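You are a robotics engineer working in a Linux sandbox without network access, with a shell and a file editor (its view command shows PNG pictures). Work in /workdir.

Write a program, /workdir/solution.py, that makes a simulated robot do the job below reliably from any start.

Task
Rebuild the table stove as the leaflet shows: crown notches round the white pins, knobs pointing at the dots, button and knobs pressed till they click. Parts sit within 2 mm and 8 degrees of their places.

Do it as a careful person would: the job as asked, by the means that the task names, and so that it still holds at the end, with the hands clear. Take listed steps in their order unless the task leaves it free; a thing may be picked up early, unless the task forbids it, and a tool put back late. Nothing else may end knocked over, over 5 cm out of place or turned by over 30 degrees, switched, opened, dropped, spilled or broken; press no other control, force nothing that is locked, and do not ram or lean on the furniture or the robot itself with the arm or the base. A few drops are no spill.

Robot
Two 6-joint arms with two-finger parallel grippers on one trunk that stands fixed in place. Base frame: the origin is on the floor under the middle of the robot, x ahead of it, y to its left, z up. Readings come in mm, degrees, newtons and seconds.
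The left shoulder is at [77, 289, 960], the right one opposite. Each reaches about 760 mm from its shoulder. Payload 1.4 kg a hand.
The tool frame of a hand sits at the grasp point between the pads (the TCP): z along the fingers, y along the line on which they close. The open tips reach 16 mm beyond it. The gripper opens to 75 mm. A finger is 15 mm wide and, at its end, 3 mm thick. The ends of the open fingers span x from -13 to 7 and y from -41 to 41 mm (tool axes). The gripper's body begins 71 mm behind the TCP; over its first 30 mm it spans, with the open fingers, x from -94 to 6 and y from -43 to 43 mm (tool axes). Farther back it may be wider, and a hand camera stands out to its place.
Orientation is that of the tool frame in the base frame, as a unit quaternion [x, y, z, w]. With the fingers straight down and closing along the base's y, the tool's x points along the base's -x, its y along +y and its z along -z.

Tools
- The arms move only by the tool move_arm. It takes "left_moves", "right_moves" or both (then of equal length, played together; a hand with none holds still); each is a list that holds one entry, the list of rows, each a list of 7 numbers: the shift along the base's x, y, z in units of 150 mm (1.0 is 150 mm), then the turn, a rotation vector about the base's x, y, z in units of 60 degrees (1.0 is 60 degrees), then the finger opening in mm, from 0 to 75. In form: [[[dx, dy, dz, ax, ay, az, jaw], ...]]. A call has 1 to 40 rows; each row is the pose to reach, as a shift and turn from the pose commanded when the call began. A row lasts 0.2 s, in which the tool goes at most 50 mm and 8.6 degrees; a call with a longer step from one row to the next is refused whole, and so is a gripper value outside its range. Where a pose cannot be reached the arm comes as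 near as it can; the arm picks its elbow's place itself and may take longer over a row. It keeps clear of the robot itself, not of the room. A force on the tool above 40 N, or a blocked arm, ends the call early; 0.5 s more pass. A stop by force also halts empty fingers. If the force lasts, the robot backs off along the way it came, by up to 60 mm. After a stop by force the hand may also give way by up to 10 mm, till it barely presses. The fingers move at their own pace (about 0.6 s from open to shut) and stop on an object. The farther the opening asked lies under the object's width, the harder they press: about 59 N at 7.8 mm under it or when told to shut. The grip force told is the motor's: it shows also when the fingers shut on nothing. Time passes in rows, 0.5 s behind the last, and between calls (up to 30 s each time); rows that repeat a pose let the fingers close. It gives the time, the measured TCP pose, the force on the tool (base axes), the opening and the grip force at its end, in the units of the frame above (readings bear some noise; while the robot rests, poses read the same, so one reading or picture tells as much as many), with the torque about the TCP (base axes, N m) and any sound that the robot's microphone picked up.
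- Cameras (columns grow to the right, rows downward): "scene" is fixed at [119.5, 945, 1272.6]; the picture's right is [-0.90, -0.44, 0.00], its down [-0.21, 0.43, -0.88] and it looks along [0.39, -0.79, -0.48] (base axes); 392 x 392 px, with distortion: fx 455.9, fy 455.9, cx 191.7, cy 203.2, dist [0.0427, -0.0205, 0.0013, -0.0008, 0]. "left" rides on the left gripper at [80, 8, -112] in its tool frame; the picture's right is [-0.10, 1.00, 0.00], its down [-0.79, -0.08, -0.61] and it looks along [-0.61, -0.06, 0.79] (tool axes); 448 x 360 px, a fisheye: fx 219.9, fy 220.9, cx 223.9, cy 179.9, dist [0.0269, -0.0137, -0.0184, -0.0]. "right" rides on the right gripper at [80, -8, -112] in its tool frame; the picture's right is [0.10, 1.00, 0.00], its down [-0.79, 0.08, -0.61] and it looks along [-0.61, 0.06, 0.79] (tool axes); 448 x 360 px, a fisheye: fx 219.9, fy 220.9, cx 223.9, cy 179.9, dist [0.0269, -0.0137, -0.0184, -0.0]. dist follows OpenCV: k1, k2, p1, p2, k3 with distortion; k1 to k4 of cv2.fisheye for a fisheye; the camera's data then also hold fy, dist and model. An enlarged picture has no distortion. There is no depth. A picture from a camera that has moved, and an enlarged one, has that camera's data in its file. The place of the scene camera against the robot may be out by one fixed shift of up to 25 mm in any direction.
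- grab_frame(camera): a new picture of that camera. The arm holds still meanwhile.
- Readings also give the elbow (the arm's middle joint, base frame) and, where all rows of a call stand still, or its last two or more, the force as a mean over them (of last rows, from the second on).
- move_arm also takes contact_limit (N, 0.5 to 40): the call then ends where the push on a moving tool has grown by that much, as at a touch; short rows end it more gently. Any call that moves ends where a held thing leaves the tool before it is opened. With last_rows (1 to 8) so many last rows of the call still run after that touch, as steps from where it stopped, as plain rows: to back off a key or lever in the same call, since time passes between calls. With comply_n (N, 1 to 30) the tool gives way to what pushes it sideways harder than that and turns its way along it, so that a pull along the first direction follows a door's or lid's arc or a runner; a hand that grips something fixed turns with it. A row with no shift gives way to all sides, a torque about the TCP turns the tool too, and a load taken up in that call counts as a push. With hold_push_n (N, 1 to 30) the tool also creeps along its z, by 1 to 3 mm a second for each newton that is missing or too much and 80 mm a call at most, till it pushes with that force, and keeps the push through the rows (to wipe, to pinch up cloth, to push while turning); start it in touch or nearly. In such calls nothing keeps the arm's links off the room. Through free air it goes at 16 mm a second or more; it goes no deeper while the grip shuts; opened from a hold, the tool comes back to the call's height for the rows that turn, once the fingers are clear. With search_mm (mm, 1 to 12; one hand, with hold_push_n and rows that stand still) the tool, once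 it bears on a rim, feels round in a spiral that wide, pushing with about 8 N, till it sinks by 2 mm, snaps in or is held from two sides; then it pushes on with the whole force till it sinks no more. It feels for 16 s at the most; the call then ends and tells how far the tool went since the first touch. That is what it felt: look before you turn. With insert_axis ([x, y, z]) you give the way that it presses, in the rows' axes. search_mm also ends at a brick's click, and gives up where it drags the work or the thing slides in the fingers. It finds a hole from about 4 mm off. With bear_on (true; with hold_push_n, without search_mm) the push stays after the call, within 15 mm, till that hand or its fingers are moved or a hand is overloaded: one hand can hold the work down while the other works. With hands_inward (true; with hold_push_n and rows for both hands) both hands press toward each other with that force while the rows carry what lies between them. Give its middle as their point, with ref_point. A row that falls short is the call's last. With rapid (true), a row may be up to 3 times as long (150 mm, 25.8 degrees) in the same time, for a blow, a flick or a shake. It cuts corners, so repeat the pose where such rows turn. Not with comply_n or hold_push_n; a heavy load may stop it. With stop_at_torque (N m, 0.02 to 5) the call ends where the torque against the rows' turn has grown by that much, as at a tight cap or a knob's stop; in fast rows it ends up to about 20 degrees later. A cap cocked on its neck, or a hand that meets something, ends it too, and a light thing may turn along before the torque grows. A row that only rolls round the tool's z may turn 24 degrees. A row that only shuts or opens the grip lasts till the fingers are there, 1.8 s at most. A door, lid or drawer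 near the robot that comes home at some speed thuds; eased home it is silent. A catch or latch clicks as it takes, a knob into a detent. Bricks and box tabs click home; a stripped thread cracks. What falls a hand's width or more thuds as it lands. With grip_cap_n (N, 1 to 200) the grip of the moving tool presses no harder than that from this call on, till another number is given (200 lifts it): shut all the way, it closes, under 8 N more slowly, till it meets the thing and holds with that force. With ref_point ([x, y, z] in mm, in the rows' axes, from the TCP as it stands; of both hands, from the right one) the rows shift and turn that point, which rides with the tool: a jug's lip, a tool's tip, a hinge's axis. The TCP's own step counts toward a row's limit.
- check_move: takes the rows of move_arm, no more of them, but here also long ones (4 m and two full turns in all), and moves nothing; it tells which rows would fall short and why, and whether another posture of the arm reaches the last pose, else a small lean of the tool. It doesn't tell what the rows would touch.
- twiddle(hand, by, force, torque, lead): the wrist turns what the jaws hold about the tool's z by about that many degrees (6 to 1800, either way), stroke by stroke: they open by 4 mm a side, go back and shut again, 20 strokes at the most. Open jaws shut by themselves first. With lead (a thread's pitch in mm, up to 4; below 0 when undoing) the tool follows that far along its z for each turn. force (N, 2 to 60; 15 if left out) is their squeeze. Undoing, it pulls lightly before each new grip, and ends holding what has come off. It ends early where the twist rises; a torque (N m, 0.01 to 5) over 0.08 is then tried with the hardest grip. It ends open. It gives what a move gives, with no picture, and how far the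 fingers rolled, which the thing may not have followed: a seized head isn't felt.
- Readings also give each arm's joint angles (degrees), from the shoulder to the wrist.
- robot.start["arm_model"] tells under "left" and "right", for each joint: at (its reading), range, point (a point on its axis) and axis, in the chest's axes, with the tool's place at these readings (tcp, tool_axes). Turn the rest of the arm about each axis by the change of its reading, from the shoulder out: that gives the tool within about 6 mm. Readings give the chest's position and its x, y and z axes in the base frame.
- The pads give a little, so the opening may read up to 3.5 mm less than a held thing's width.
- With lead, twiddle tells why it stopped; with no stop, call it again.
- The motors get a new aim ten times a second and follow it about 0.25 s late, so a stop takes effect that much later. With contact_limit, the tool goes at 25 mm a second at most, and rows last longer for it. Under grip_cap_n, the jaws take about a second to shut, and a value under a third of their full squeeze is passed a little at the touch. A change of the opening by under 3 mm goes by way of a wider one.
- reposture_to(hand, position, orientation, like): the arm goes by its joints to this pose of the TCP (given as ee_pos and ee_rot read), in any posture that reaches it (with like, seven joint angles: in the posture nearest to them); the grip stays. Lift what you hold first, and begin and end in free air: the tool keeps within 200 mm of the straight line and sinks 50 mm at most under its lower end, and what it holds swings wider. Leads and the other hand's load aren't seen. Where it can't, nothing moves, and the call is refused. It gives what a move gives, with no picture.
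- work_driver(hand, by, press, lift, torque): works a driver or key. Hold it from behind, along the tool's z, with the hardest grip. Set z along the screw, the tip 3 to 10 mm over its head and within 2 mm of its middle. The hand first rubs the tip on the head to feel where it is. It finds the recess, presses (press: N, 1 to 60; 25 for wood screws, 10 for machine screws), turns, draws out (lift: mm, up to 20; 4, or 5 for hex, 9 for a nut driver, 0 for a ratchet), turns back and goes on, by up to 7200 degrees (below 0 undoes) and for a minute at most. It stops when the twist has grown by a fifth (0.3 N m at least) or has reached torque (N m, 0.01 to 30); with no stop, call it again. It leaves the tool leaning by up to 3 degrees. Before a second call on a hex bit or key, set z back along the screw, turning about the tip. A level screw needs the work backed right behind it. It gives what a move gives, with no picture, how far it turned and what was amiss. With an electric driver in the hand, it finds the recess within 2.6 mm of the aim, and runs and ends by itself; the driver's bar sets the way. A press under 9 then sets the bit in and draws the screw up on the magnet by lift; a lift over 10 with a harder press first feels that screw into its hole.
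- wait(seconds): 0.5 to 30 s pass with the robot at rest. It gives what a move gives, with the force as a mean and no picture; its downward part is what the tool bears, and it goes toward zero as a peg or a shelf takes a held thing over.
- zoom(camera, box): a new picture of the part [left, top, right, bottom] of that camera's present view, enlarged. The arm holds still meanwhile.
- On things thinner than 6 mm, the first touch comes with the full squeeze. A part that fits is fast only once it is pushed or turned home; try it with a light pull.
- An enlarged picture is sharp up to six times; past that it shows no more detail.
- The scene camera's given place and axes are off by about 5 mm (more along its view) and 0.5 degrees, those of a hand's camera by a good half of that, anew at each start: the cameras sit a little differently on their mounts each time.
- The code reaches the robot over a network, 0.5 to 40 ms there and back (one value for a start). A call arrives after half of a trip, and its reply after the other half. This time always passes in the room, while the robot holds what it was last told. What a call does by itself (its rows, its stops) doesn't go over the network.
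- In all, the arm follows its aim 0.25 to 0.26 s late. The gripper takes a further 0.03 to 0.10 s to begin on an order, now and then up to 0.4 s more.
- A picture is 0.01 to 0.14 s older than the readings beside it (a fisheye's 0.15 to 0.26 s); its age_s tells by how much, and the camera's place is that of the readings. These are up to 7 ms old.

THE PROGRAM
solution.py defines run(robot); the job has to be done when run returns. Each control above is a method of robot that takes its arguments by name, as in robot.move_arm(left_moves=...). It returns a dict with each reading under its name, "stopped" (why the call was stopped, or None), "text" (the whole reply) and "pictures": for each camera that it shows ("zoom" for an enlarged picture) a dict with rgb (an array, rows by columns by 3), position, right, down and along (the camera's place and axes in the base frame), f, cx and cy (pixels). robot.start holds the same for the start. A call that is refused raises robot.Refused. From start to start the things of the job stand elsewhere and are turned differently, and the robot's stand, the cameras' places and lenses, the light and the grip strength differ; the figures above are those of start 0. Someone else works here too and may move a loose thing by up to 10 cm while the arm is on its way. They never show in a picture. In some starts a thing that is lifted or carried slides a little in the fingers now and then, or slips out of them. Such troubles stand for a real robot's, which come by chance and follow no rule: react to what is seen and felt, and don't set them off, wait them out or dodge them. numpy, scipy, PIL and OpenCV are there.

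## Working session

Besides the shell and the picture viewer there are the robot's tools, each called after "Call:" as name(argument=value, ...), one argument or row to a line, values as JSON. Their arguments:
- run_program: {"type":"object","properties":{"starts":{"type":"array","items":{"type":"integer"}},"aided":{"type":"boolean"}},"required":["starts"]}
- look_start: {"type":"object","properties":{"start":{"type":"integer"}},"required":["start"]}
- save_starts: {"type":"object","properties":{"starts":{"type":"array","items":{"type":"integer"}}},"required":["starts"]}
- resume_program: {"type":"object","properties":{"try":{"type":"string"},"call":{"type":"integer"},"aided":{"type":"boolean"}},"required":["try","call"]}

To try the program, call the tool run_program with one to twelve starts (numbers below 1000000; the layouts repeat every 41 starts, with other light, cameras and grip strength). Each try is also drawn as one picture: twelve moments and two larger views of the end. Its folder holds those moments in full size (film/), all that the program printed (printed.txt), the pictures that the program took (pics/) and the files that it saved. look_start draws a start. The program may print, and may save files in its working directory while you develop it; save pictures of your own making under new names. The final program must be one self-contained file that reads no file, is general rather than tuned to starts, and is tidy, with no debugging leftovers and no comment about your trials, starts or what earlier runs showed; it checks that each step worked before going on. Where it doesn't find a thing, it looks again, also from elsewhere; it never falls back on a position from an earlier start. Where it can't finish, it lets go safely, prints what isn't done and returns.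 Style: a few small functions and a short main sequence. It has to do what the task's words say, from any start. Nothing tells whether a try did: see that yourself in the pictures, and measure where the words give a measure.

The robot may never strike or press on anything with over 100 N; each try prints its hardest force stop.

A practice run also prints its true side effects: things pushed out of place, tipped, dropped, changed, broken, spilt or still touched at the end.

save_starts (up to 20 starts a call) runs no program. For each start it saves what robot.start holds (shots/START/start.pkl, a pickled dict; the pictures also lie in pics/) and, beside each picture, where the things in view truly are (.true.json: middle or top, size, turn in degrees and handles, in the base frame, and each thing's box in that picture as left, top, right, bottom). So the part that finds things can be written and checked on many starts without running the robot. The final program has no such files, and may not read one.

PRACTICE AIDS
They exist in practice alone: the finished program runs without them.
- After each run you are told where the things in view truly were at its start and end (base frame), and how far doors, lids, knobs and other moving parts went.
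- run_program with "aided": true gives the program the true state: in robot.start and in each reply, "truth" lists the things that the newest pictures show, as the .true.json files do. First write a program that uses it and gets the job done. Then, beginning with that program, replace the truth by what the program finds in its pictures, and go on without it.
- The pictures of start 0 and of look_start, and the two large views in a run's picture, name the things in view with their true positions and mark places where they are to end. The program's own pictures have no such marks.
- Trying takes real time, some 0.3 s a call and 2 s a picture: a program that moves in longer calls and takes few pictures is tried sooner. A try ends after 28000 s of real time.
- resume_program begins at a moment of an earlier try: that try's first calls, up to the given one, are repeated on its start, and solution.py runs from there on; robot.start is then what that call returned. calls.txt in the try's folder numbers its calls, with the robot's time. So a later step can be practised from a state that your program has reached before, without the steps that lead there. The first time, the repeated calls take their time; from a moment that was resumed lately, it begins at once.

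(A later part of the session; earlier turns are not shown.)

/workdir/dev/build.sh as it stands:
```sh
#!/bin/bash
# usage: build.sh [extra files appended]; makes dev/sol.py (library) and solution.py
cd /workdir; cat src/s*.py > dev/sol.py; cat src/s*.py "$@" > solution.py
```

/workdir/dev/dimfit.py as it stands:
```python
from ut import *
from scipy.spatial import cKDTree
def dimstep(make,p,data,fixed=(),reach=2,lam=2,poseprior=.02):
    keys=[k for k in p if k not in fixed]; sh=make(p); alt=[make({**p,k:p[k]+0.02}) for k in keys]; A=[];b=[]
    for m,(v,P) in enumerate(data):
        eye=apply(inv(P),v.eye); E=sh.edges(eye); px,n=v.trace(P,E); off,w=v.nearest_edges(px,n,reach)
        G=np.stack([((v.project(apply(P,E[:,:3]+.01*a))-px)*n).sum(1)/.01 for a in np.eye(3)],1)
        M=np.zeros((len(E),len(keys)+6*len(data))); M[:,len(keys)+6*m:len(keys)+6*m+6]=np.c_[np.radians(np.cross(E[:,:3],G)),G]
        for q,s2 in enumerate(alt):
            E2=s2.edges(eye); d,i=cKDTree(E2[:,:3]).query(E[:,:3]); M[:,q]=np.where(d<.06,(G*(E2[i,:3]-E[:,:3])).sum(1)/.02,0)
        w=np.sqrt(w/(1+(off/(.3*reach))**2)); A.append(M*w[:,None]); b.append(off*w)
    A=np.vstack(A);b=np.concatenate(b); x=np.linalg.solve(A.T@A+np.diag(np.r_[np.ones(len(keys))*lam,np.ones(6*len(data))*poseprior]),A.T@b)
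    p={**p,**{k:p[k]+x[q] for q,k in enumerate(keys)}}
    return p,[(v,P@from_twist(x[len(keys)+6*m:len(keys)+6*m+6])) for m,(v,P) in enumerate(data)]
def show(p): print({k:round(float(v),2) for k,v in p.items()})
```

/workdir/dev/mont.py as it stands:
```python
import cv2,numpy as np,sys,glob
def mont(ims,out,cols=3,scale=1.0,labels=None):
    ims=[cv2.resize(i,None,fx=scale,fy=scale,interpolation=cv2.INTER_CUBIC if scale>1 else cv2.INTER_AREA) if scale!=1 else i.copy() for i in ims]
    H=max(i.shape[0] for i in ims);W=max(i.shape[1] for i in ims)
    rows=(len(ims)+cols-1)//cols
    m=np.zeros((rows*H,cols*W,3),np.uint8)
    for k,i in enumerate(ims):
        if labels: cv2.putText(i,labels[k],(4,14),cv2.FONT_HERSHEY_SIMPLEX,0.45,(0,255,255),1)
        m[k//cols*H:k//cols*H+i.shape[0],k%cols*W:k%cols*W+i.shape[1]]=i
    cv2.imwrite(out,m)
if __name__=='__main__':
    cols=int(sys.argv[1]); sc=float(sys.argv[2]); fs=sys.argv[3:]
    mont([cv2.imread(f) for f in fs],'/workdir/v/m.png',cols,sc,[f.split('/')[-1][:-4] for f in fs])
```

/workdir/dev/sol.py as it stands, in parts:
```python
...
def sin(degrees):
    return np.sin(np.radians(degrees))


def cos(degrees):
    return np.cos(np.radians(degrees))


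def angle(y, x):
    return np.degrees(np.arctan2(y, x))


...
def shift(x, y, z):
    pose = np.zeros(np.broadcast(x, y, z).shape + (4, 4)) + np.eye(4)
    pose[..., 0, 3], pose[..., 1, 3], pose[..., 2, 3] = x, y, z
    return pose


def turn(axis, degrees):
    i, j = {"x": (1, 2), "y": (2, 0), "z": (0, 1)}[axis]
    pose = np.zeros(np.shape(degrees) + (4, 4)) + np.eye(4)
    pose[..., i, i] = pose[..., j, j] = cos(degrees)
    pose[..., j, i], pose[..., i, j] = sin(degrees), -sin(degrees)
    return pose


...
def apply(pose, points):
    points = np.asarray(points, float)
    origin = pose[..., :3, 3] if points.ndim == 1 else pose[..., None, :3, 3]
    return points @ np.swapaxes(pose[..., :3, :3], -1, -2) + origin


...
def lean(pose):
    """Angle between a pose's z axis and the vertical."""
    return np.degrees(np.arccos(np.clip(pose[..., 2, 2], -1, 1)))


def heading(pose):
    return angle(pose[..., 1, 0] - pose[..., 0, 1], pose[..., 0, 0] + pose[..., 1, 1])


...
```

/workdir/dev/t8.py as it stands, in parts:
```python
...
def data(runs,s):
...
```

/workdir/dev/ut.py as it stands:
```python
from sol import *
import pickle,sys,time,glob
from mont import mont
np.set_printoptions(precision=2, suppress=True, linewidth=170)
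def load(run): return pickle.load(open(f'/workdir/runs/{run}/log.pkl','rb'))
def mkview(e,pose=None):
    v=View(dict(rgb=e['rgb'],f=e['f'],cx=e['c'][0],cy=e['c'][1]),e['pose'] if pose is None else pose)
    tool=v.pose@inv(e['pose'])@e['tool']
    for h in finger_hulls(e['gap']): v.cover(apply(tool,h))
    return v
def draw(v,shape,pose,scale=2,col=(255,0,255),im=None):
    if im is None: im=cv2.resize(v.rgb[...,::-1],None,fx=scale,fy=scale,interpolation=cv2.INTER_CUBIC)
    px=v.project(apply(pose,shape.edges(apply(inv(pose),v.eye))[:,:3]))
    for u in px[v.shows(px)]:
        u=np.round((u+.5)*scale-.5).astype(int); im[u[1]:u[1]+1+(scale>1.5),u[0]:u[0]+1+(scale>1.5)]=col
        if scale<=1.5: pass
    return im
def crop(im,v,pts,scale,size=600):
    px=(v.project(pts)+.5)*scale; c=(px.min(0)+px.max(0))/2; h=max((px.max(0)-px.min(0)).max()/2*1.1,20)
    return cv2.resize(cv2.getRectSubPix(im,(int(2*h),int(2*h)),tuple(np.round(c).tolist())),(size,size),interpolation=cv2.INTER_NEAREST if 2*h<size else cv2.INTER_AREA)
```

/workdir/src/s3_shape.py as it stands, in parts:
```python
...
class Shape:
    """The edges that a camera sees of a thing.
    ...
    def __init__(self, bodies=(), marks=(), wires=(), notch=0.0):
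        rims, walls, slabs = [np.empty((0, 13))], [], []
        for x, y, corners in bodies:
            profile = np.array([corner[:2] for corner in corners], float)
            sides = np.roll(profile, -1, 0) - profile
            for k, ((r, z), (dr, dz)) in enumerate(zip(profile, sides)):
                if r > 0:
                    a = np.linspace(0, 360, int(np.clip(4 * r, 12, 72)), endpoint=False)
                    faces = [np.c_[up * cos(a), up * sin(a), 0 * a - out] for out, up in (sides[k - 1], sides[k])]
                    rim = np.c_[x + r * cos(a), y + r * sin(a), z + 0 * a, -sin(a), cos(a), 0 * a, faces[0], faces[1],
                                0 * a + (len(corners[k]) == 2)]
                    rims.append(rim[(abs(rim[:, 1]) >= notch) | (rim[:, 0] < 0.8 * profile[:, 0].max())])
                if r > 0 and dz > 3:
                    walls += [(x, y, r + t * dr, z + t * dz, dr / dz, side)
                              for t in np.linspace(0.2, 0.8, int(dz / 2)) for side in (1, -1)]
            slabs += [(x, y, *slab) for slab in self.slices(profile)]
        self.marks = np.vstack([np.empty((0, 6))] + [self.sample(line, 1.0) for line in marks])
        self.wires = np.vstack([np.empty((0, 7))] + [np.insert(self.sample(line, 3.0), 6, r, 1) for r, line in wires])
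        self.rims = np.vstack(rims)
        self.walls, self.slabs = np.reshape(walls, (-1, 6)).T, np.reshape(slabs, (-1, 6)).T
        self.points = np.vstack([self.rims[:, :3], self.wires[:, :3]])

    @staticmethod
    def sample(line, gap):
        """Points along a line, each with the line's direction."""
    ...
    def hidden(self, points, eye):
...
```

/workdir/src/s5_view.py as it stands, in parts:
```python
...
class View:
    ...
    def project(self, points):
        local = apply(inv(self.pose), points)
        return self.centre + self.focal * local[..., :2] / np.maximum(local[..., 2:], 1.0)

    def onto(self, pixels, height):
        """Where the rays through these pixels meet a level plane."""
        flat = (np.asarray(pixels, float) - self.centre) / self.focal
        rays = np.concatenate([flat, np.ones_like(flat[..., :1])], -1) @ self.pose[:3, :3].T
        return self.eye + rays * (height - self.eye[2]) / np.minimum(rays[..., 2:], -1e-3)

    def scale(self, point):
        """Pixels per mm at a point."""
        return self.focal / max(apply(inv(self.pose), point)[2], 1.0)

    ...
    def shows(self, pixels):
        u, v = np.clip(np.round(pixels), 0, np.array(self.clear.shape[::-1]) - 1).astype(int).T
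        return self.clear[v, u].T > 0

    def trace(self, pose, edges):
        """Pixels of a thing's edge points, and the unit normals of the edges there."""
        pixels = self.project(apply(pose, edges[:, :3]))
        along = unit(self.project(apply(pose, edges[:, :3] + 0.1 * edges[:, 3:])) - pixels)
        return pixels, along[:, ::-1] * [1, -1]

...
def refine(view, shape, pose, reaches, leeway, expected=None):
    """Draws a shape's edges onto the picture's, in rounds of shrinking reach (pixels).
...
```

View /workdir/v/m.png

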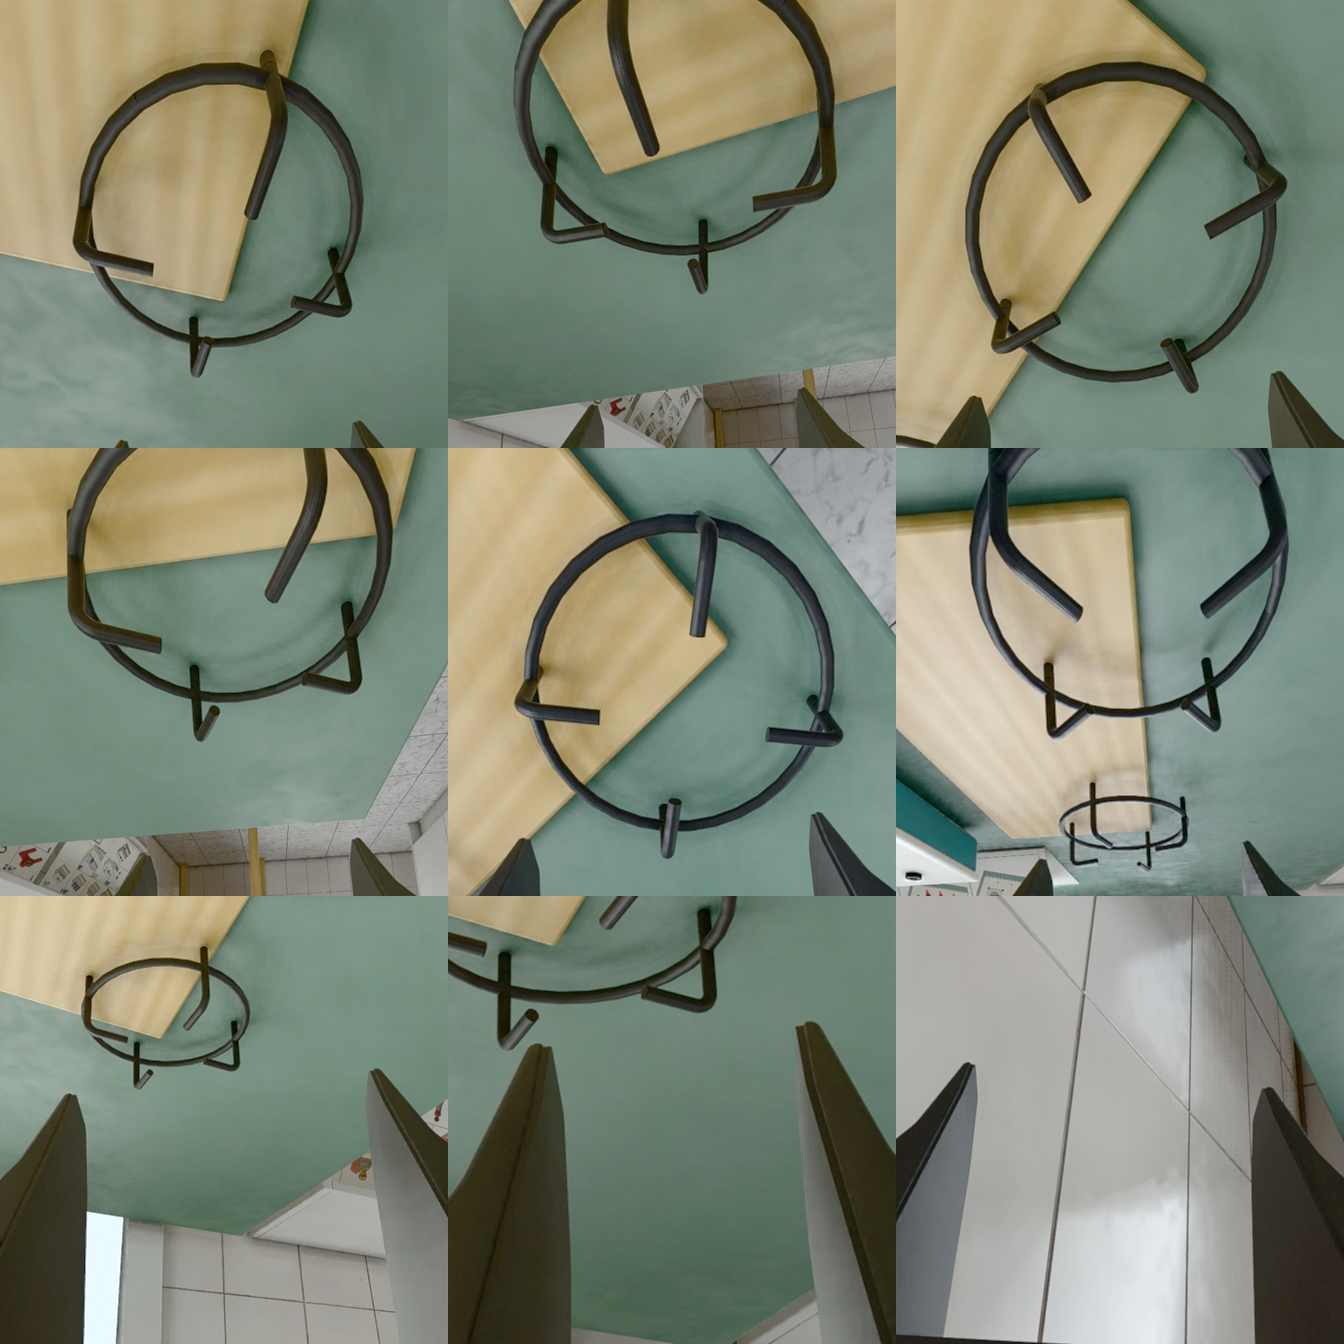

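```bash
cd /workdir && python3 - <<'E'
s=open('src/s5_view.py').read()
s+='''def search(view, shape, poses, play):
    """Slides each pose level, by up to play mm, to where its edges meet the picture's best. Best pose first."""
    middles = apply(poses, shape.middle)
    grain = max(1.0, view.scale(middles[0]) * shape.radius / 13)
    ways = 180 / 8 * np.arange(8)
    tones = cv2.resize(view.tones, None, fx=1 / grain, fy=1 / grain, interpolation=cv2.INTER_AREA)
    dx, dy = (cv2.Sobel(tones, -1, *order) / (8 * np.sqrt(tones + 8)) for order in ((1, 0), (0, 1)))
    steps = np.array([norm(dx * np.float32(cos(way)) + dy * np.float32(sin(way)), axis=2) for way in ways])
    steps = np.clip(steps - 0.5 * np.roll(steps, 4, 0), 0, 0.45)
    steps[:, cv2.resize(view.clear, tones.shape[1::-1], interpolation=cv2.INTER_NEAREST) == 0] = 0.1
    reach = int(play * view.scale(middles[0]) / grain) + 1
    steps = np.pad([cv2.GaussianBlur(layer, (0, 0), 0.6) for layer in steps], [(0, 0)] + [(2 * reach + 1,) * 2] * 2,
                   constant_values=0.1)
    windows = np.lib.stride_tricks.sliding_window_view(steps, (2 * reach + 1,) * 2, (1, 2))
    found = []
    for pose, middle in zip(poses, middles):
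        edges = shape.edges(apply(inv(pose), view.eye))
        pixels, normals = view.trace(pose, edges[::len(edges) // 120 + 1])
        u, v = np.clip(np.round((pixels + 0.5) / grain + 0.5) + reach, 0, np.array(windows.shape[2:0:-1]) - 1).astype(int).T
        merits = windows[np.round(angle(*normals.T[::-1]) / ways[1]).astype(int) % 8, v, u].mean(0)
        pixel = view.project(middle) + grain * (np.array(np.unravel_index(merits.argmax(), merits.shape))[::-1] - reach)
        found.append((merits.max(), shift(*view.onto(pixel, middle[2]) - middle) @ pose))
    return [pose for _, pose in sorted(found, key=lambda entry: -entry[0])]


def close_in(view, shape, pose, leeway, expected=None):
    """Refines a pose that is right to within about a tenth of the thing's radius."""
    first = max(3.0, view.scale(pose[:3, 3]) * shape.radius / 9)
    return refine(view, shape, pose, np.r_[np.geomspace(first, 2, 7), 2, 2], leeway, expected)


def spun(view, shape, pose):
    """The pose, turned about its axis to where the picture shows the shape's marks; and how clearly it does."""
    poses = pose @ turn("z", np.arange(0, 360, 2.0))
    marks = np.concatenate([apply(poses, shape.marks[:, :3]), shape.marks[:, 3:] @ np.swapaxes(poses[:, :3, :3], 1, 2)], 2)
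    pixels, normals = view.trace(np.eye(4), marks.reshape(-1, 6))
    grain = max(0.5, 0.25 * view.scale(pose[:3, 3]))
    shown = view.shows(pixels) & ~shape.hidden(apply(inv(pose), marks[..., :3].reshape(-1, 3)), apply(inv(pose), view.eye))
    steps = np.minimum(view.steps(pixels, normals, grain * np.arange(-2, 3)).max(1), 0.9) * shown
    merits = steps.reshape(len(poses), -1).mean(1)
    return poses[merits.argmax()], merits.max() - np.roll(merits, -merits.argmax())[12:-12].max()


'''
open('src/s5_view.py','w').write(s)
s=open('src/s3_shape.py').read()
s=s.replace('''        self.points = np.vstack([self.rims[:, :3], self.wires[:, :3]])
''','''        self.points = np.vstack([self.rims[:, :3], self.wires[:, :3]])
        self.radius, self.height = norm(self.points[:, :2], axis=1).max(), self.points[:, 2].max()
        self.middle = np.array([0, 0, self.height / 2])
''')
open('src/s3_shape.py','w').write(s)
E
dev/build.sh; cd dev; cat > parts.py <<'E'
from dimfit import *
def crown(p):
    g=type('o',(),p)
    prof=[(g.hole,0,0),(g.sp,0,0),(g.sp,g.z0,0),(g.R,g.z0),(g.R,g.z1-g.c),(g.R-g.c,g.z1),(g.hub,g.z1,0),(g.hub,g.z2-g.c2),(g.hub-g.c2,g.z2),(g.hole,g.z2)]
    z=g.z1+.05
    return Shape([(0,0,prof)],[[(g.R-1.2,g.w,z),(g.d,g.w,z),(g.d,-g.w,z),(g.R-1.2,-g.w,z)]],notch=g.w+.3)
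def ring(p):
    g=type('o',(),p)
    return Shape([(0,0,[(g.r,0),(g.R,0),(g.R,g.h-g.c,0),(g.R-g.c,g.h),(g.r+g.c2,g.h),(g.r,g.h-g.c2,0)])])
def cap(p):
    g=type('o',(),p)
    return Shape([(0,0,[(0,0),(g.sp,0),(g.sp,g.z0,0),(g.R,g.z0),(g.R,g.z1),(g.R*.7,g.z2-(g.z2-g.z1)*.49,0),(g.R*.35,g.z2-(g.z2-g.z1)*.12,0),(0,g.z2)])])
def knob(p):
    g=type('o',(),p); z=g.z2+g.t
    return Shape([(0,0,[(0,0),(g.R,0),(g.R,g.z0),(g.r0,g.z1,0),(g.r1,g.z2-g.c,0),(g.r1-g.c2,g.z2),(0,g.z2)])],[[(g.a,g.w,z),(g.b,g.w,z),(g.b,-g.w,z),(g.a,-g.w,z),(g.a,g.w,z)]])
def button(p):
    g=type('o',(),p)
    return Shape([(0,0,[(0,0),(g.R-g.c0,0,0),(g.R,g.c0,0),(g.R,g.h-g.c,0),(g.R-g.c2,g.h,0),(0,g.h)])])
def support(p):
    g=type('o',(),p); a=np.arange(0,361,15.)+g.ph
    legs=[(g.w,apply(turn('z',k*90+45),[(g.L,0,g.z0),(g.L,0,g.h-g.c),(g.L-g.c,0,g.h),(g.tip,0,g.h2)])) for k in range(4)]
    return Shape(wires=legs+[(g.w2,np.c_[g.R*cos(a),g.R*sin(a),g.z+0*a])])
M={'large burner crown':(crown,dict(R=28.95,hub=14.5,hole=7.6,sp=11,z0=12,z1=20,z2=25.5,c=1,c2=1,w=2.75,d=21),('R','z2','sp')),
'small burner crown':(crown,dict(R=23.95,hub=10,hole=4.9,sp=8,z0=12,z1=20,z2=25.5,c=1,c2=1,w=2.75,d=16),('R','z2','sp')),
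'large flame ring':(ring,dict(R=20.95,r=15.1,h=11,c=.5,c2=.8),('R',)),
'small flame ring':(ring,dict(R=15.95,r=10.6,h=11,c=.5,c2=.8),('R',)),
'large stove cap':(cap,dict(R=25.95,sp=7,z0=6,z1=10,z2=12),('R','sp','z2','z1')),
'small stove cap':(cap,dict(R=20.95,sp=4.5,z0=6,z1=10,z2=12),('R','sp','z2','z1')),
'stove knob':(knob,dict(R=13.95,z0=3,z1=4.5,r0=12,r1=11.5,c=1.5,c2=1.2,z2=20,t=.6,a=0,b=10.5,w=1),('R',)),
'spark button':(button,dict(R=8.97,c0=.5,c=2,c2=1.5,h=17),('R',)),
'stove pan support':(support,dict(R=63.8,z=25,w=2.5,w2=2.5,L=63.64,z0=0,h=50,h2=50,c=3,tip=30,ph=0),('L','z0','ph'))}
def attitudes(name):
    if 'support' in name: return np.array([turn('z',d)@turn('y',t)@turn('z',y-d) for t,n in ((0,1),(8,6)) for d in np.arange(n)*360/n for y in np.arange(0,90,7.5)])
    ts=[(0,1),(12,6),(24,10),(34,12)]+[(92,20)]*('knob' in name or 'button' in name)
    return np.array([turn('z',d)@turn('y',t)@turn('z',-d) for t,n in ts for d in np.arange(n)*360/n])
def find(v,name,sh,c,play=10,top=4):
    P=shift(*c)@attitudes(name)@shift(*-sh.middle)
    fs=[close_in(v,sh,p,(8,8,8,6,6,6)) for p in search(v,sh,P,play)[:top]]
    f=max(fs,key=lambda f:f.score); m=0
    if len(sh.marks):
        p,m=spun(v,sh,f.pose); f=refine(v,sh,p,(5,4,3,2,2),(5,)*6)
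    return f,m
if __name__=='__main__':
    es=[e for r in ('012_start1','012_start27','012_start14','012_start26') for e in load(r) if e['kind']=='look' and e['tag'] and e['tag'][0]=='close']
    for name in [n for n in M if any(a in n for a in sys.argv[1:])]:
        make,p,fixed=M[name]; sh=make(p); data=[]
        for e in es:
            if e['tag'][1]==name:
                v=mkview(e); t=time.time(); f,m=find(v,name,sh,e['tag'][2])
                print(name,'%.2f %.2f m %.2f tilt %.0f/%d yaw %.0f/%d'%(f.score,f.seen,m,lean(f.pose),e['tag'][3],heading(f.pose),e['tag'][4]),apply(f.pose,sh.middle)-e['tag'][2],'%.1fs'%(time.time()-t))
                if f.seen>.75 and f.score>.25: data.append((v,f.pose))
        for it in range(7): p,data=dimstep(make,p,data,fixed,[6,5,4,3,3,2,2][it],poseprior=.1)
        show(p); sh=make(p); print([round(float(refine(v,sh,P,(2,2),(1,)*6).score),2) for v,P in data])
        pickle.dump((p,[crop(draw(v,sh,P,2),v,apply(P,sh.points),2,450) for v,P in data]),open(f'/tmp/{name}.pkl','wb'))
E
(python3 parts.py crown ring > /tmp/a.txt 2>&1 & python3 parts.py cap knob button support >/tmp/b.txt 2>&1; wait); cat /tmp/a.txt /tmp/b.txt
```

```text
large burner crown 0.59 1.00 m 0.82 tilt 0/0 yaw 117/26 [-6.71  0.09 -1.08] 0.4s
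large burner crown 0.29 1.00 m 0.52 tilt 5/0 yaw 109/26 [-10.17   2.69   1.84] 0.4s
large burner crown 0.61 1.00 m 0.81 tilt 0/0 yaw -8/-99 [-6.07 -3.39  2.8 ] 0.4s
large burner crown 0.54 1.00 m 0.67 tilt 1/0 yaw -9/-99 [-5.54  0.66  2.7 ] 0.4s
large burner crown 0.58 1.00 m 0.80 tilt 0/0 yaw 71/-18 [-7.99 -2.56  2.04] 0.3s
large burner crown 0.52 1.00 m 0.76 tilt 1/0 yaw 69/-18 [-7.96  0.18  1.54] 0.3s
large burner crown 0.21 0.96 m 0.15 tilt 33/0 yaw -61/0 [-0.28 -4.06 -1.35] 0.2s
large burner crown 0.15 1.00 m 0.15 tilt 34/0 yaw 72/0 [  5.02 -13.17   0.4 ] 0.2s
{'R': 28.95, 'hub': 14.55, 'hole': 7.7, 'sp': 11.0, 'z0': 11.34, 'z1': 20.12, 'z2': 25.5, 'c': 0.88, 'c2': 0.97, 'w': 2.93, 'd': 21.1}
[0.53, 0.29, 0.68, 0.62, 0.65, 0.59]
small burner crown 0.09 1.00 m 0.15 tilt 30/0 yaw -48/-58 [11.35 -2.3  -1.85] 0.3s
small burner crown 0.18 0.98 m 0.05 tilt 40/0 yaw 136/-58 [-10.49   2.56   2.14] 0.2s
small burner crown 0.33 1.00 m 0.84 tilt 6/0 yaw -10/-102 [-2.89 -5.1  -1.01] 0.3s
small burner crown 0.63 1.00 m 0.76 tilt 1/0 yaw -12/-102 [-0.4  -3.83  0.16] 0.2s
small burner crown 0.09 1.00 m 0.01 tilt 2/0 yaw -40/130 [-1.18 -7.34  0.8 ] 0.2s
small burner crown 0.16 0.94 m 0.10 tilt 26/0 yaw 135/130 [ 3.19 -8.52 -1.35] 0.2s
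{'R': 23.95, 'hub': 10.06, 'hole': 4.91, 'sp': 8.0, 'z0': 12.96, 'z1': 20.96, 'z2': 25.5, 'c': 1.01, 'c2': 0.99, 'w': 2.97, 'd': 15.92}
[0.34, 0.87]
large flame ring 0.65 1.00 m 0.00 tilt 1/0 yaw -1/-71 [-8.83 -0.36  2.23] 0.2s
large flame ring 0.77 1.00 m 0.00 tilt 0/0 yaw 0/-71 [-9.01  2.68  1.95] 0.2s
large flame ring 0.63 1.00 m 0.00 tilt 1/0 yaw 1/64 [-5.3  -4.98  3.46] 0.2s
large flame ring 0.74 1.00 m 0.00 tilt 0/0 yaw 1/64 [-2.5  -5.2   1.47] 0.2s
large flame ring 0.73 1.00 m 0.00 tilt 14/13 yaw 2/-164 [-16.02  -3.53   7.16] 0.2s
large flame ring 0.62 1.00 m 0.00 tilt 13/13 yaw -0/-164 [-15.25  -6.9    6.22] 0.3s
{'R': 20.95, 'r': 15.17, 'h': 10.7, 'c': 0.46, 'c2': 0.71}
[0.73, 0.81, 0.69, 0.77, 0.73, 0.64]
small flame ring 0.35 1.00 m 0.00 tilt 36/20 yaw -1/-37 [ 0.19 -6.83  0.94] 0.3s
small flame ring 0.48 1.00 m 0.00 tilt 20/20 yaw 1/-37 [-3.1  -9.42  4.15] 0.2s
small flame ring 0.53 1.00 m 0.00 tilt 21/21 yaw -0/-17 [-12.96  -2.96   5.12] 0.2s
small flame ring 0.45 1.00 m 0.00 tilt 21/21 yaw -1/-17 [-9.39 -2.78  3.81] 0.2s
{'R': 15.95, 'r': 10.49, 'h': 10.49, 'c': 0.35, 'c2': 0.48}
[0.32, 0.73, 0.78, 0.84]
large stove cap 0.80 1.00 m 0.00 tilt 0/0 yaw 0/45 [-6.79  1.72 -0.74] 0.2s
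large stove cap 0.43 1.00 m 0.00 tilt 7/0 yaw -1/45 [-8.77  3.27 -0.34] 0.2s
large stove cap 0.52 1.00 m 0.00 tilt 17/0 yaw -0/-106 [-4.47 -3.86 -2.45] 0.2s
large stove cap 0.30 1.00 m 0.00 tilt 10/0 yaw 1/-106 [-1.44 -2.54 -6.16] 0.2s
large stove cap 0.48 1.00 m 0.00 tilt 29/29 yaw -2/-167 [-14.39  -5.91   4.02] 0.2s
large stove cap 0.20 1.00 m 0.00 tilt 34/29 yaw -0/-167 [-10.7   15.83   1.02] 0.2s
{'R': 25.95, 'sp': 7.0, 'z0': 5.88, 'z1': 10.0, 'z2': 12.0}
[0.81, 0.41, 0.49, 0.34, 0.47]
Traceback (most recent call last):
  File "/workdir/dev/parts.py", line 52, in <module>
    for it in range(7): p,data=dimstep(make,p,data,fixed,[6,5,4,3,3,2,2][it],poseprior=.1)
                               ~~~~~~~^^^^^^^^^^^^^^^^^^^^^^^^^^^^^^^^^^^^^^^^^^^^^^^^^^^^
  File "/workdir/dev/dimfit.py", line 12, in dimstep
    A=np.vstack(A);b=np.concatenate(b); x=np.linalg.solve(A.T@A+np.diag(np.r_[np.ones(len(keys))*lam,np.ones(6*len(data))*poseprior]),A.T@b)
ValueError: need at least one array to concatenate
```

```bash
cd /workdir/dev; sed -i 's/        for it in range(7): p,data/        if not data: continue\n        for it in range(7): p,data/' parts.py; python3 parts.py 'small stove' knob button support; python3 - <<'E'
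from ut import *
ims=[]
for n in ('large burner crown','small burner crown','large stove cap','small flame ring'): ims+=pickle.load(open(f'/tmp/{n}.pkl','rb'))[1][:{'l':4,'s':2}[n[0]]]
mont([cv2.convertScaleAbs(255*(i/255.)**.7) for i in ims],'/workdir/v/m.png',4,.8)
E
```

```text
stove knob 0.28 1.00 m 0.24 tilt 29/0 yaw 159/90 [-0.52  5.93 -4.44] 0.3s
stove knob 0.22 1.00 m 0.01 tilt 90/0 yaw -120/90 [-4.07  1.47  1.77] 0.4s
stove knob 0.29 1.00 m 0.26 tilt 19/0 yaw 9/-73 [-3.82  6.51  4.13] 0.3s
stove knob 0.29 1.00 m 0.01 tilt 32/0 yaw -49/-73 [9.47 4.   1.59] 0.2s
stove knob 0.23 1.00 m 0.03 tilt 34/0 yaw 142/90 [ 2.34  2.37 -7.64] 0.3s
stove knob 0.23 1.00 m 0.03 tilt 92/0 yaw 77/90 [-2.78 -4.98  1.09] 0.3s
stove knob 0.26 1.00 m 0.04 tilt 90/88 yaw -151/-87 [-7.08 -0.04 -0.24] 0.3s
stove knob 0.24 1.00 m 0.15 tilt 98/88 yaw -117/-87 [-1.52 -2.2   7.07] 0.3s
stove knob 0.28 1.00 m 0.22 tilt 24/0 yaw -20/-117 [-5.7   1.23  6.93] 0.3s
stove knob 0.18 1.00 m 0.01 tilt 38/0 yaw -64/-117 [-0.14  2.4   1.5 ] 0.3s
stove knob 0.28 1.00 m 0.25 tilt 21/0 yaw 6/-80 [-1.78  3.68  3.29] 0.2s
stove knob 0.26 1.00 m 0.22 tilt 2/0 yaw 9/-80 [-5.81  2.67  2.36] 0.3s
stove knob 0.50 1.00 m 0.00 tilt 91/0 yaw -122/-77 [-16.63  -1.53  17.83] 0.3s
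stove knob 0.21 1.00 m 0.49 tilt 29/0 yaw 5/-77 [-7.83  1.87  1.45] 0.3s
stove knob 0.20 1.00 m 0.06 tilt 28/0 yaw 145/-175 [-9.    2.89 -4.53] 0.2s
stove knob 0.14 1.00 m 0.00 tilt 35/0 yaw 82/-175 [-11.23 -12.45  -1.97] 0.2s
{'R': 13.95, 'z0': 2.87, 'z1': 5.36, 'r0': 12.04, 'r1': 11.72, 'c': 0.99, 'c2': 0.99, 'z2': 19.68, 't': 0.67, 'a': 0.55, 'b': 10.71, 'w': 1.11}
[0.28, 0.25, 0.31, 0.29, 0.25, 0.3, 0.31, 0.42]
spark button 0.72 1.00 m 0.00 tilt 92/87 yaw 9/-8 [-8.51  1.01 -2.89] 0.1s
spark button 0.83 1.00 m 0.00 tilt 86/87 yaw -8/-8 [-5.69  0.26 -2.32] 0.2s
spark button 0.96 1.00 m 0.00 tilt 1/0 yaw 0/-41 [-1.77 -6.33  0.13] 0.2s
spark button 0.92 1.00 m 0.00 tilt 1/0 yaw -0/-41 [-0.96 -6.81  0.8 ] 0.2s
spark button 0.79 1.00 m 0.00 tilt 23/0 yaw -1/46 [-6.88  0.5  -2.72] 0.2s
spark button 0.59 1.00 m 0.00 tilt 20/0 yaw -1/46 [-9.99  0.68 -1.22] 0.2s
spark button 0.48 1.00 m 0.00 tilt 28/0 yaw -1/-61 [-13.18  -5.36   3.22] 0.2s
spark button 0.81 1.00 m 0.00 tilt 5/0 yaw -0/-61 [-14.15  -2.81   0.27] 0.2s
{'R': 8.97, 'c0': 0.29, 'c': 2.04, 'c2': 1.29, 'h': 16.57}
[0.7, 0.82, 0.96, 0.92, 0.82, 0.61, 0.47, 0.89]
stove pan support 0.37 1.00 m 0.00 tilt 8/5 yaw 44/-137 [-6.55  1.29  1.23] 0.4s
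stove pan support 0.36 0.82 m 0.00 tilt 3/5 yaw 45/-137 [-1.9  -4.06 -0.53] 0.4s
stove pan support 0.35 1.00 m 0.00 tilt 4/5 yaw 20/108 [-4.37  1.68 -3.25] 0.4s
stove pan support 0.26 0.94 m 0.00 tilt 10/5 yaw 21/108 [-7.58  5.28 -3.09] 0.4s
stove pan support 0.29 1.00 m 0.00 tilt 6/5 yaw 20/99 [-17.06  -0.7    3.33] 0.4s
stove pan support 0.32 0.95 m 0.00 tilt 7/5 yaw 10/99 [-8.68  5.83 -0.4 ] 0.4s
stove pan support 0.42 0.97 m 0.00 tilt 6/5 yaw 82/84 [-6.94  6.   -2.79] 0.4s
stove pan support 0.45 0.83 m 0.00 tilt 8/5 yaw 85/84 [-7.39  6.23 -1.13] 0.4s
stove pan support 0.40 1.00 m 0.00 tilt 3/0 yaw 63/-117 [ 1.36  0.75 -2.  ] 0.4s
stove pan support 0.38 0.97 m 0.00 tilt 3/0 yaw 62/-117 [ 0.33  5.45 -5.  ] 0.6s
stove pan support 0.51 1.00 m 0.00 tilt 3/4 yaw 81/82 [-1.03  3.39 -6.99] 0.5s
stove pan support 0.31 0.89 m 0.00 tilt 4/4 yaw 39/82 [ 3.12  3.84 -4.27] 0.4s
stove pan support 0.49 1.00 m 0.00 tilt 2/0 yaw 13/104 [-5.18 -1.76 -4.61] 0.4s
stove pan support 0.39 1.00 m 0.00 tilt 1/0 yaw 9/104 [-4.64 -1.6  -5.82] 0.4s
stove pan support 0.30 1.00 m 0.00 tilt 4/5 yaw 45/45 [-8.42  4.62 -4.11] 0.4s
stove pan support 0.41 0.83 m 0.00 tilt 1/5 yaw 44/45 [-5.18  4.55 -0.45] 0.4s
{'R': 63.79, 'z': 24.52, 'w': 2.56, 'w2': 2.66, 'L': 63.64, 'z0': 0.0, 'h': 49.98, 'h2': 50.66, 'c': 3.05, 'tip': 30.01, 'ph': 0.0}
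[0.36, 0.35, 0.38, 0.29, 0.28, 0.34, 0.42, 0.47, 0.42, 0.37, 0.53, 0.31, 0.55, 0.51, 0.29, 0.45]
```

View /workdir/v/m.png

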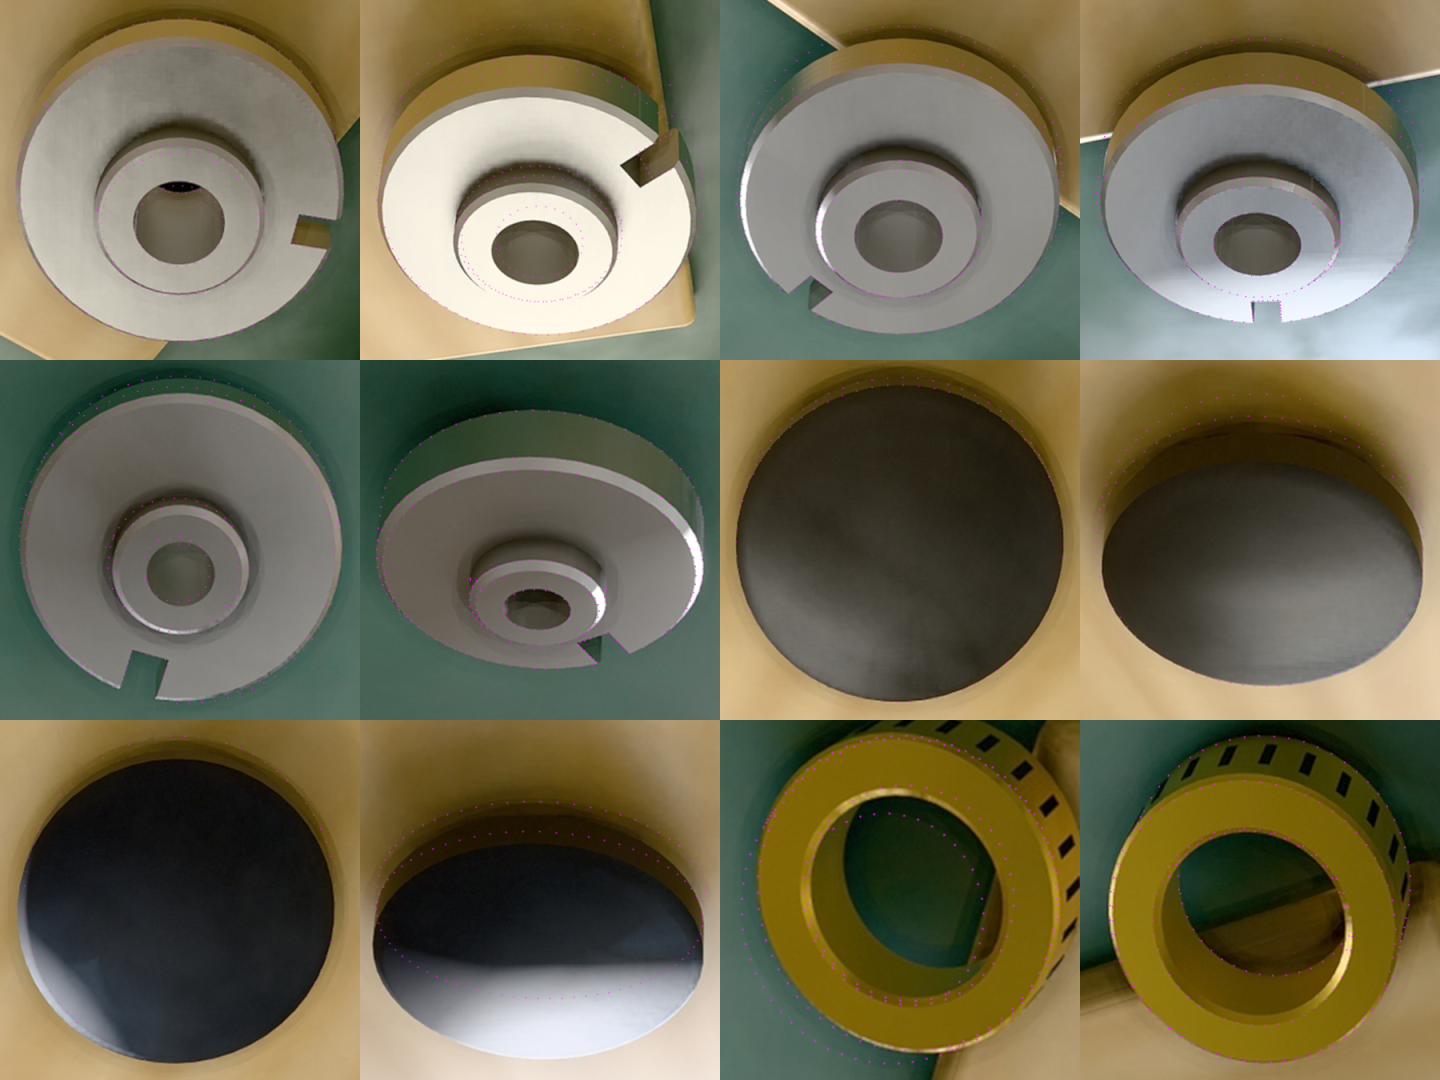

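```bash
cd /workdir/dev; cat > parts2.py <<'E'
from parts import *
es=[e for r in ('012_start1','012_start27','012_start14','012_start26') for e in load(r) if e['kind']=='look' and e['tag'] and e['tag'][0]=='close']
M['stove knob'][1].update(z0=3,z1=5,r0=12,r1=11.5,c=1,c2=1,z2=20,t=.6,a=0,b=11,w=1)
M['large burner crown'][1].update(z0=12,z1=20,z2=25.5,w=3,d=21); M['small burner crown'][1].update(z0=12.5,z1=20.5,w=3,d=16)
def up(v,name,sh,c):
    fs=[]
    for dz in (-6,-3,0,3,6):
        A=np.array([turn('z',y) for y in np.arange(0,90,5.)]) if 'support' in name else np.eye(4)[None]
        p=search(v,sh,shift(c[0],c[1],c[2]+dz)@A@shift(*-sh.middle),22)[0]
        f=close_in(v,sh,p,(.3,.3,3,6,6,6))
        if len(sh.marks): f=refine(v,sh,spun(v,sh,f.pose)[0],(5,4,3,2,2),(.5,.5,5,5,5,5))
        fs.append(f)
    return max(fs,key=lambda f:f.score)
for name in [n for n in M if any(a in n for a in sys.argv[1:])]:
    make,p,fixed=M[name]; vs=[(mkview(e),e['tag'][2]) for e in es if e['tag'][1]==name and e['tag'][3]==0]
    for rnd in range(2):
        sh=make(p); fs=[(v,up(v,name,sh,c)) for v,c in vs]; data=[(v,f.pose) for v,f in fs if f.seen>.75 and f.score>.22]
        if not data: break
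        for it in range(6): p,data=dimstep(make,p,data,fixed,[8,6,4,3,2,2][it],poseprior=np.tile([3,3,.1,.05,.05,.05],len(data)))
    if not data: continue
    print(name); show(p); sh=make(p); print([(round(float(refine(v,sh,P,(2,2),(1,)*6).score),2),round(float(P[2,3]),1),round(float(lean(P)),1)) for v,P in data])
    def big(v,P):
        im=cv2.resize(cv2.convertScaleAbs(255*(v.rgb[...,::-1]/255.)**.6),None,fx=2,fy=2,interpolation=cv2.INTER_CUBIC)
        return crop(draw(v,sh,P,2,im=im),v,apply(P,sh.points),2,450)
    pickle.dump((p,[big(v,P) for v,P in data]),open(f'/tmp/{name}.pkl','wb'))
E
sed -i 's/np.ones(6\*len(data))\*poseprior/np.ones(6*len(data))*poseprior/' dimfit.py
sed -i 's/im\[u\[1\]:u\[1\]+1+(scale>1.5),u\[0\]:u\[0\]+1+(scale>1.5)\]=col/im[u[1]-(scale>1.5):u[1]+1+(scale>1.5),u[0]-(scale>1.5):u[0]+1+(scale>1.5)]=col/' ut.py
(python3 parts2.py crown ring support > /tmp/a.txt 2>&1 & python3 parts2.py cap knob button >/tmp/b.txt 2>&1; wait); cat /tmp/a.txt /tmp/b.txt; python3 - <<'E'
from ut import *
ims=[]
for n,k in (('stove knob',4),('large stove cap',2),('stove pan support',2),('spark button',1)): ims+=pickle.load(open(f'/tmp/{n}.pkl','rb'))[1][:k]
mont(ims,'/workdir/v/m.png',3,1)
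E
```

```text
large burner crown
{'R': 28.95, 'hub': 13.96, 'hole': 7.95, 'sp': 11.0, 'z0': 13.03, 'z1': 21.02, 'z2': 25.5, 'c': 1.0, 'c2': 0.0, 'w': 2.97, 'd': 21.02}
[(0.9, 746.2, 0.3), (0.9, 747.4, 0.3), (0.89, 738.3, 0.2), (0.88, 739.5, 0.3), (0.9, 738.3, 0.1), (0.85, 738.9, 0.4)]
small burner crown
{'R': 23.95, 'hub': 9.98, 'hole': 4.97, 'sp': 8.0, 'z0': 13.0, 'z1': 21.0, 'z2': 25.5, 'c': 1.01, 'c2': 1.01, 'w': 2.99, 'd': 15.94}
[(0.91, 738.4, 0.5), (0.92, 739.4, 0.6)]
large flame ring
{'R': 20.95, 'r': 15.26, 'h': 10.8, 'c': 0.44, 'c2': 0.63}
[(0.71, 749.7, 0.6), (0.82, 749.7, 0.4), (0.68, 751.1, 0.2), (0.77, 749.1, 0.1)]
stove pan support
{'R': 63.82, 'z': 22.67, 'w': 2.8, 'w2': 2.78, 'L': 63.64, 'z0': 0.0, 'h': 49.52, 'h2': 53.18, 'c': 2.68, 'tip': 30.15, 'ph': 0.0}
[(0.65, 746.0, 0.6), (0.61, 745.5, 0.4), (0.63, 746.5, 0.7), (0.67, 746.5, 0.8)]
large stove cap
{'R': 25.95, 'sp': 7.0, 'z0': 5.51, 'z1': 10.0, 'z2': 12.0}
[(0.85, 747.3, 0.3), (0.79, 748.4, 0.4), (0.9, 748.1, 0.6), (0.32, 743.0, 0.5)]
stove knob
{'R': 13.95, 'z0': 3.79, 'z1': 11.35, 'r0': 11.09, 'r1': 11.61, 'c': -0.01, 'c2': -0.0, 'z2': 17.6, 't': 0.5, 'a': 0.91, 'b': 12.09, 'w': 1.12}
[(0.73, 763.3, 0.4), (0.72, 757.7, 0.4), (0.76, 763.2, 0.5), (0.76, 758.7, 0.5), (0.8, 762.7, 0.5), (0.69, 757.1, 0.3), (0.69, 762.5, 0.8), (0.71, 757.4, 0.0), (0.22, 746.2, 1.3)]
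spark button
{'R': 8.97, 'c0': 0.46, 'c': 2.0, 'c2': 1.5, 'h': 17.0}
[(0.96, 739.8, 0.9), (0.92, 740.1, 0.9), (0.96, 737.5, 0.5), (0.93, 738.2, 0.5), (0.96, 742.1, 0.2), (0.9, 741.9, 0.2)]
```

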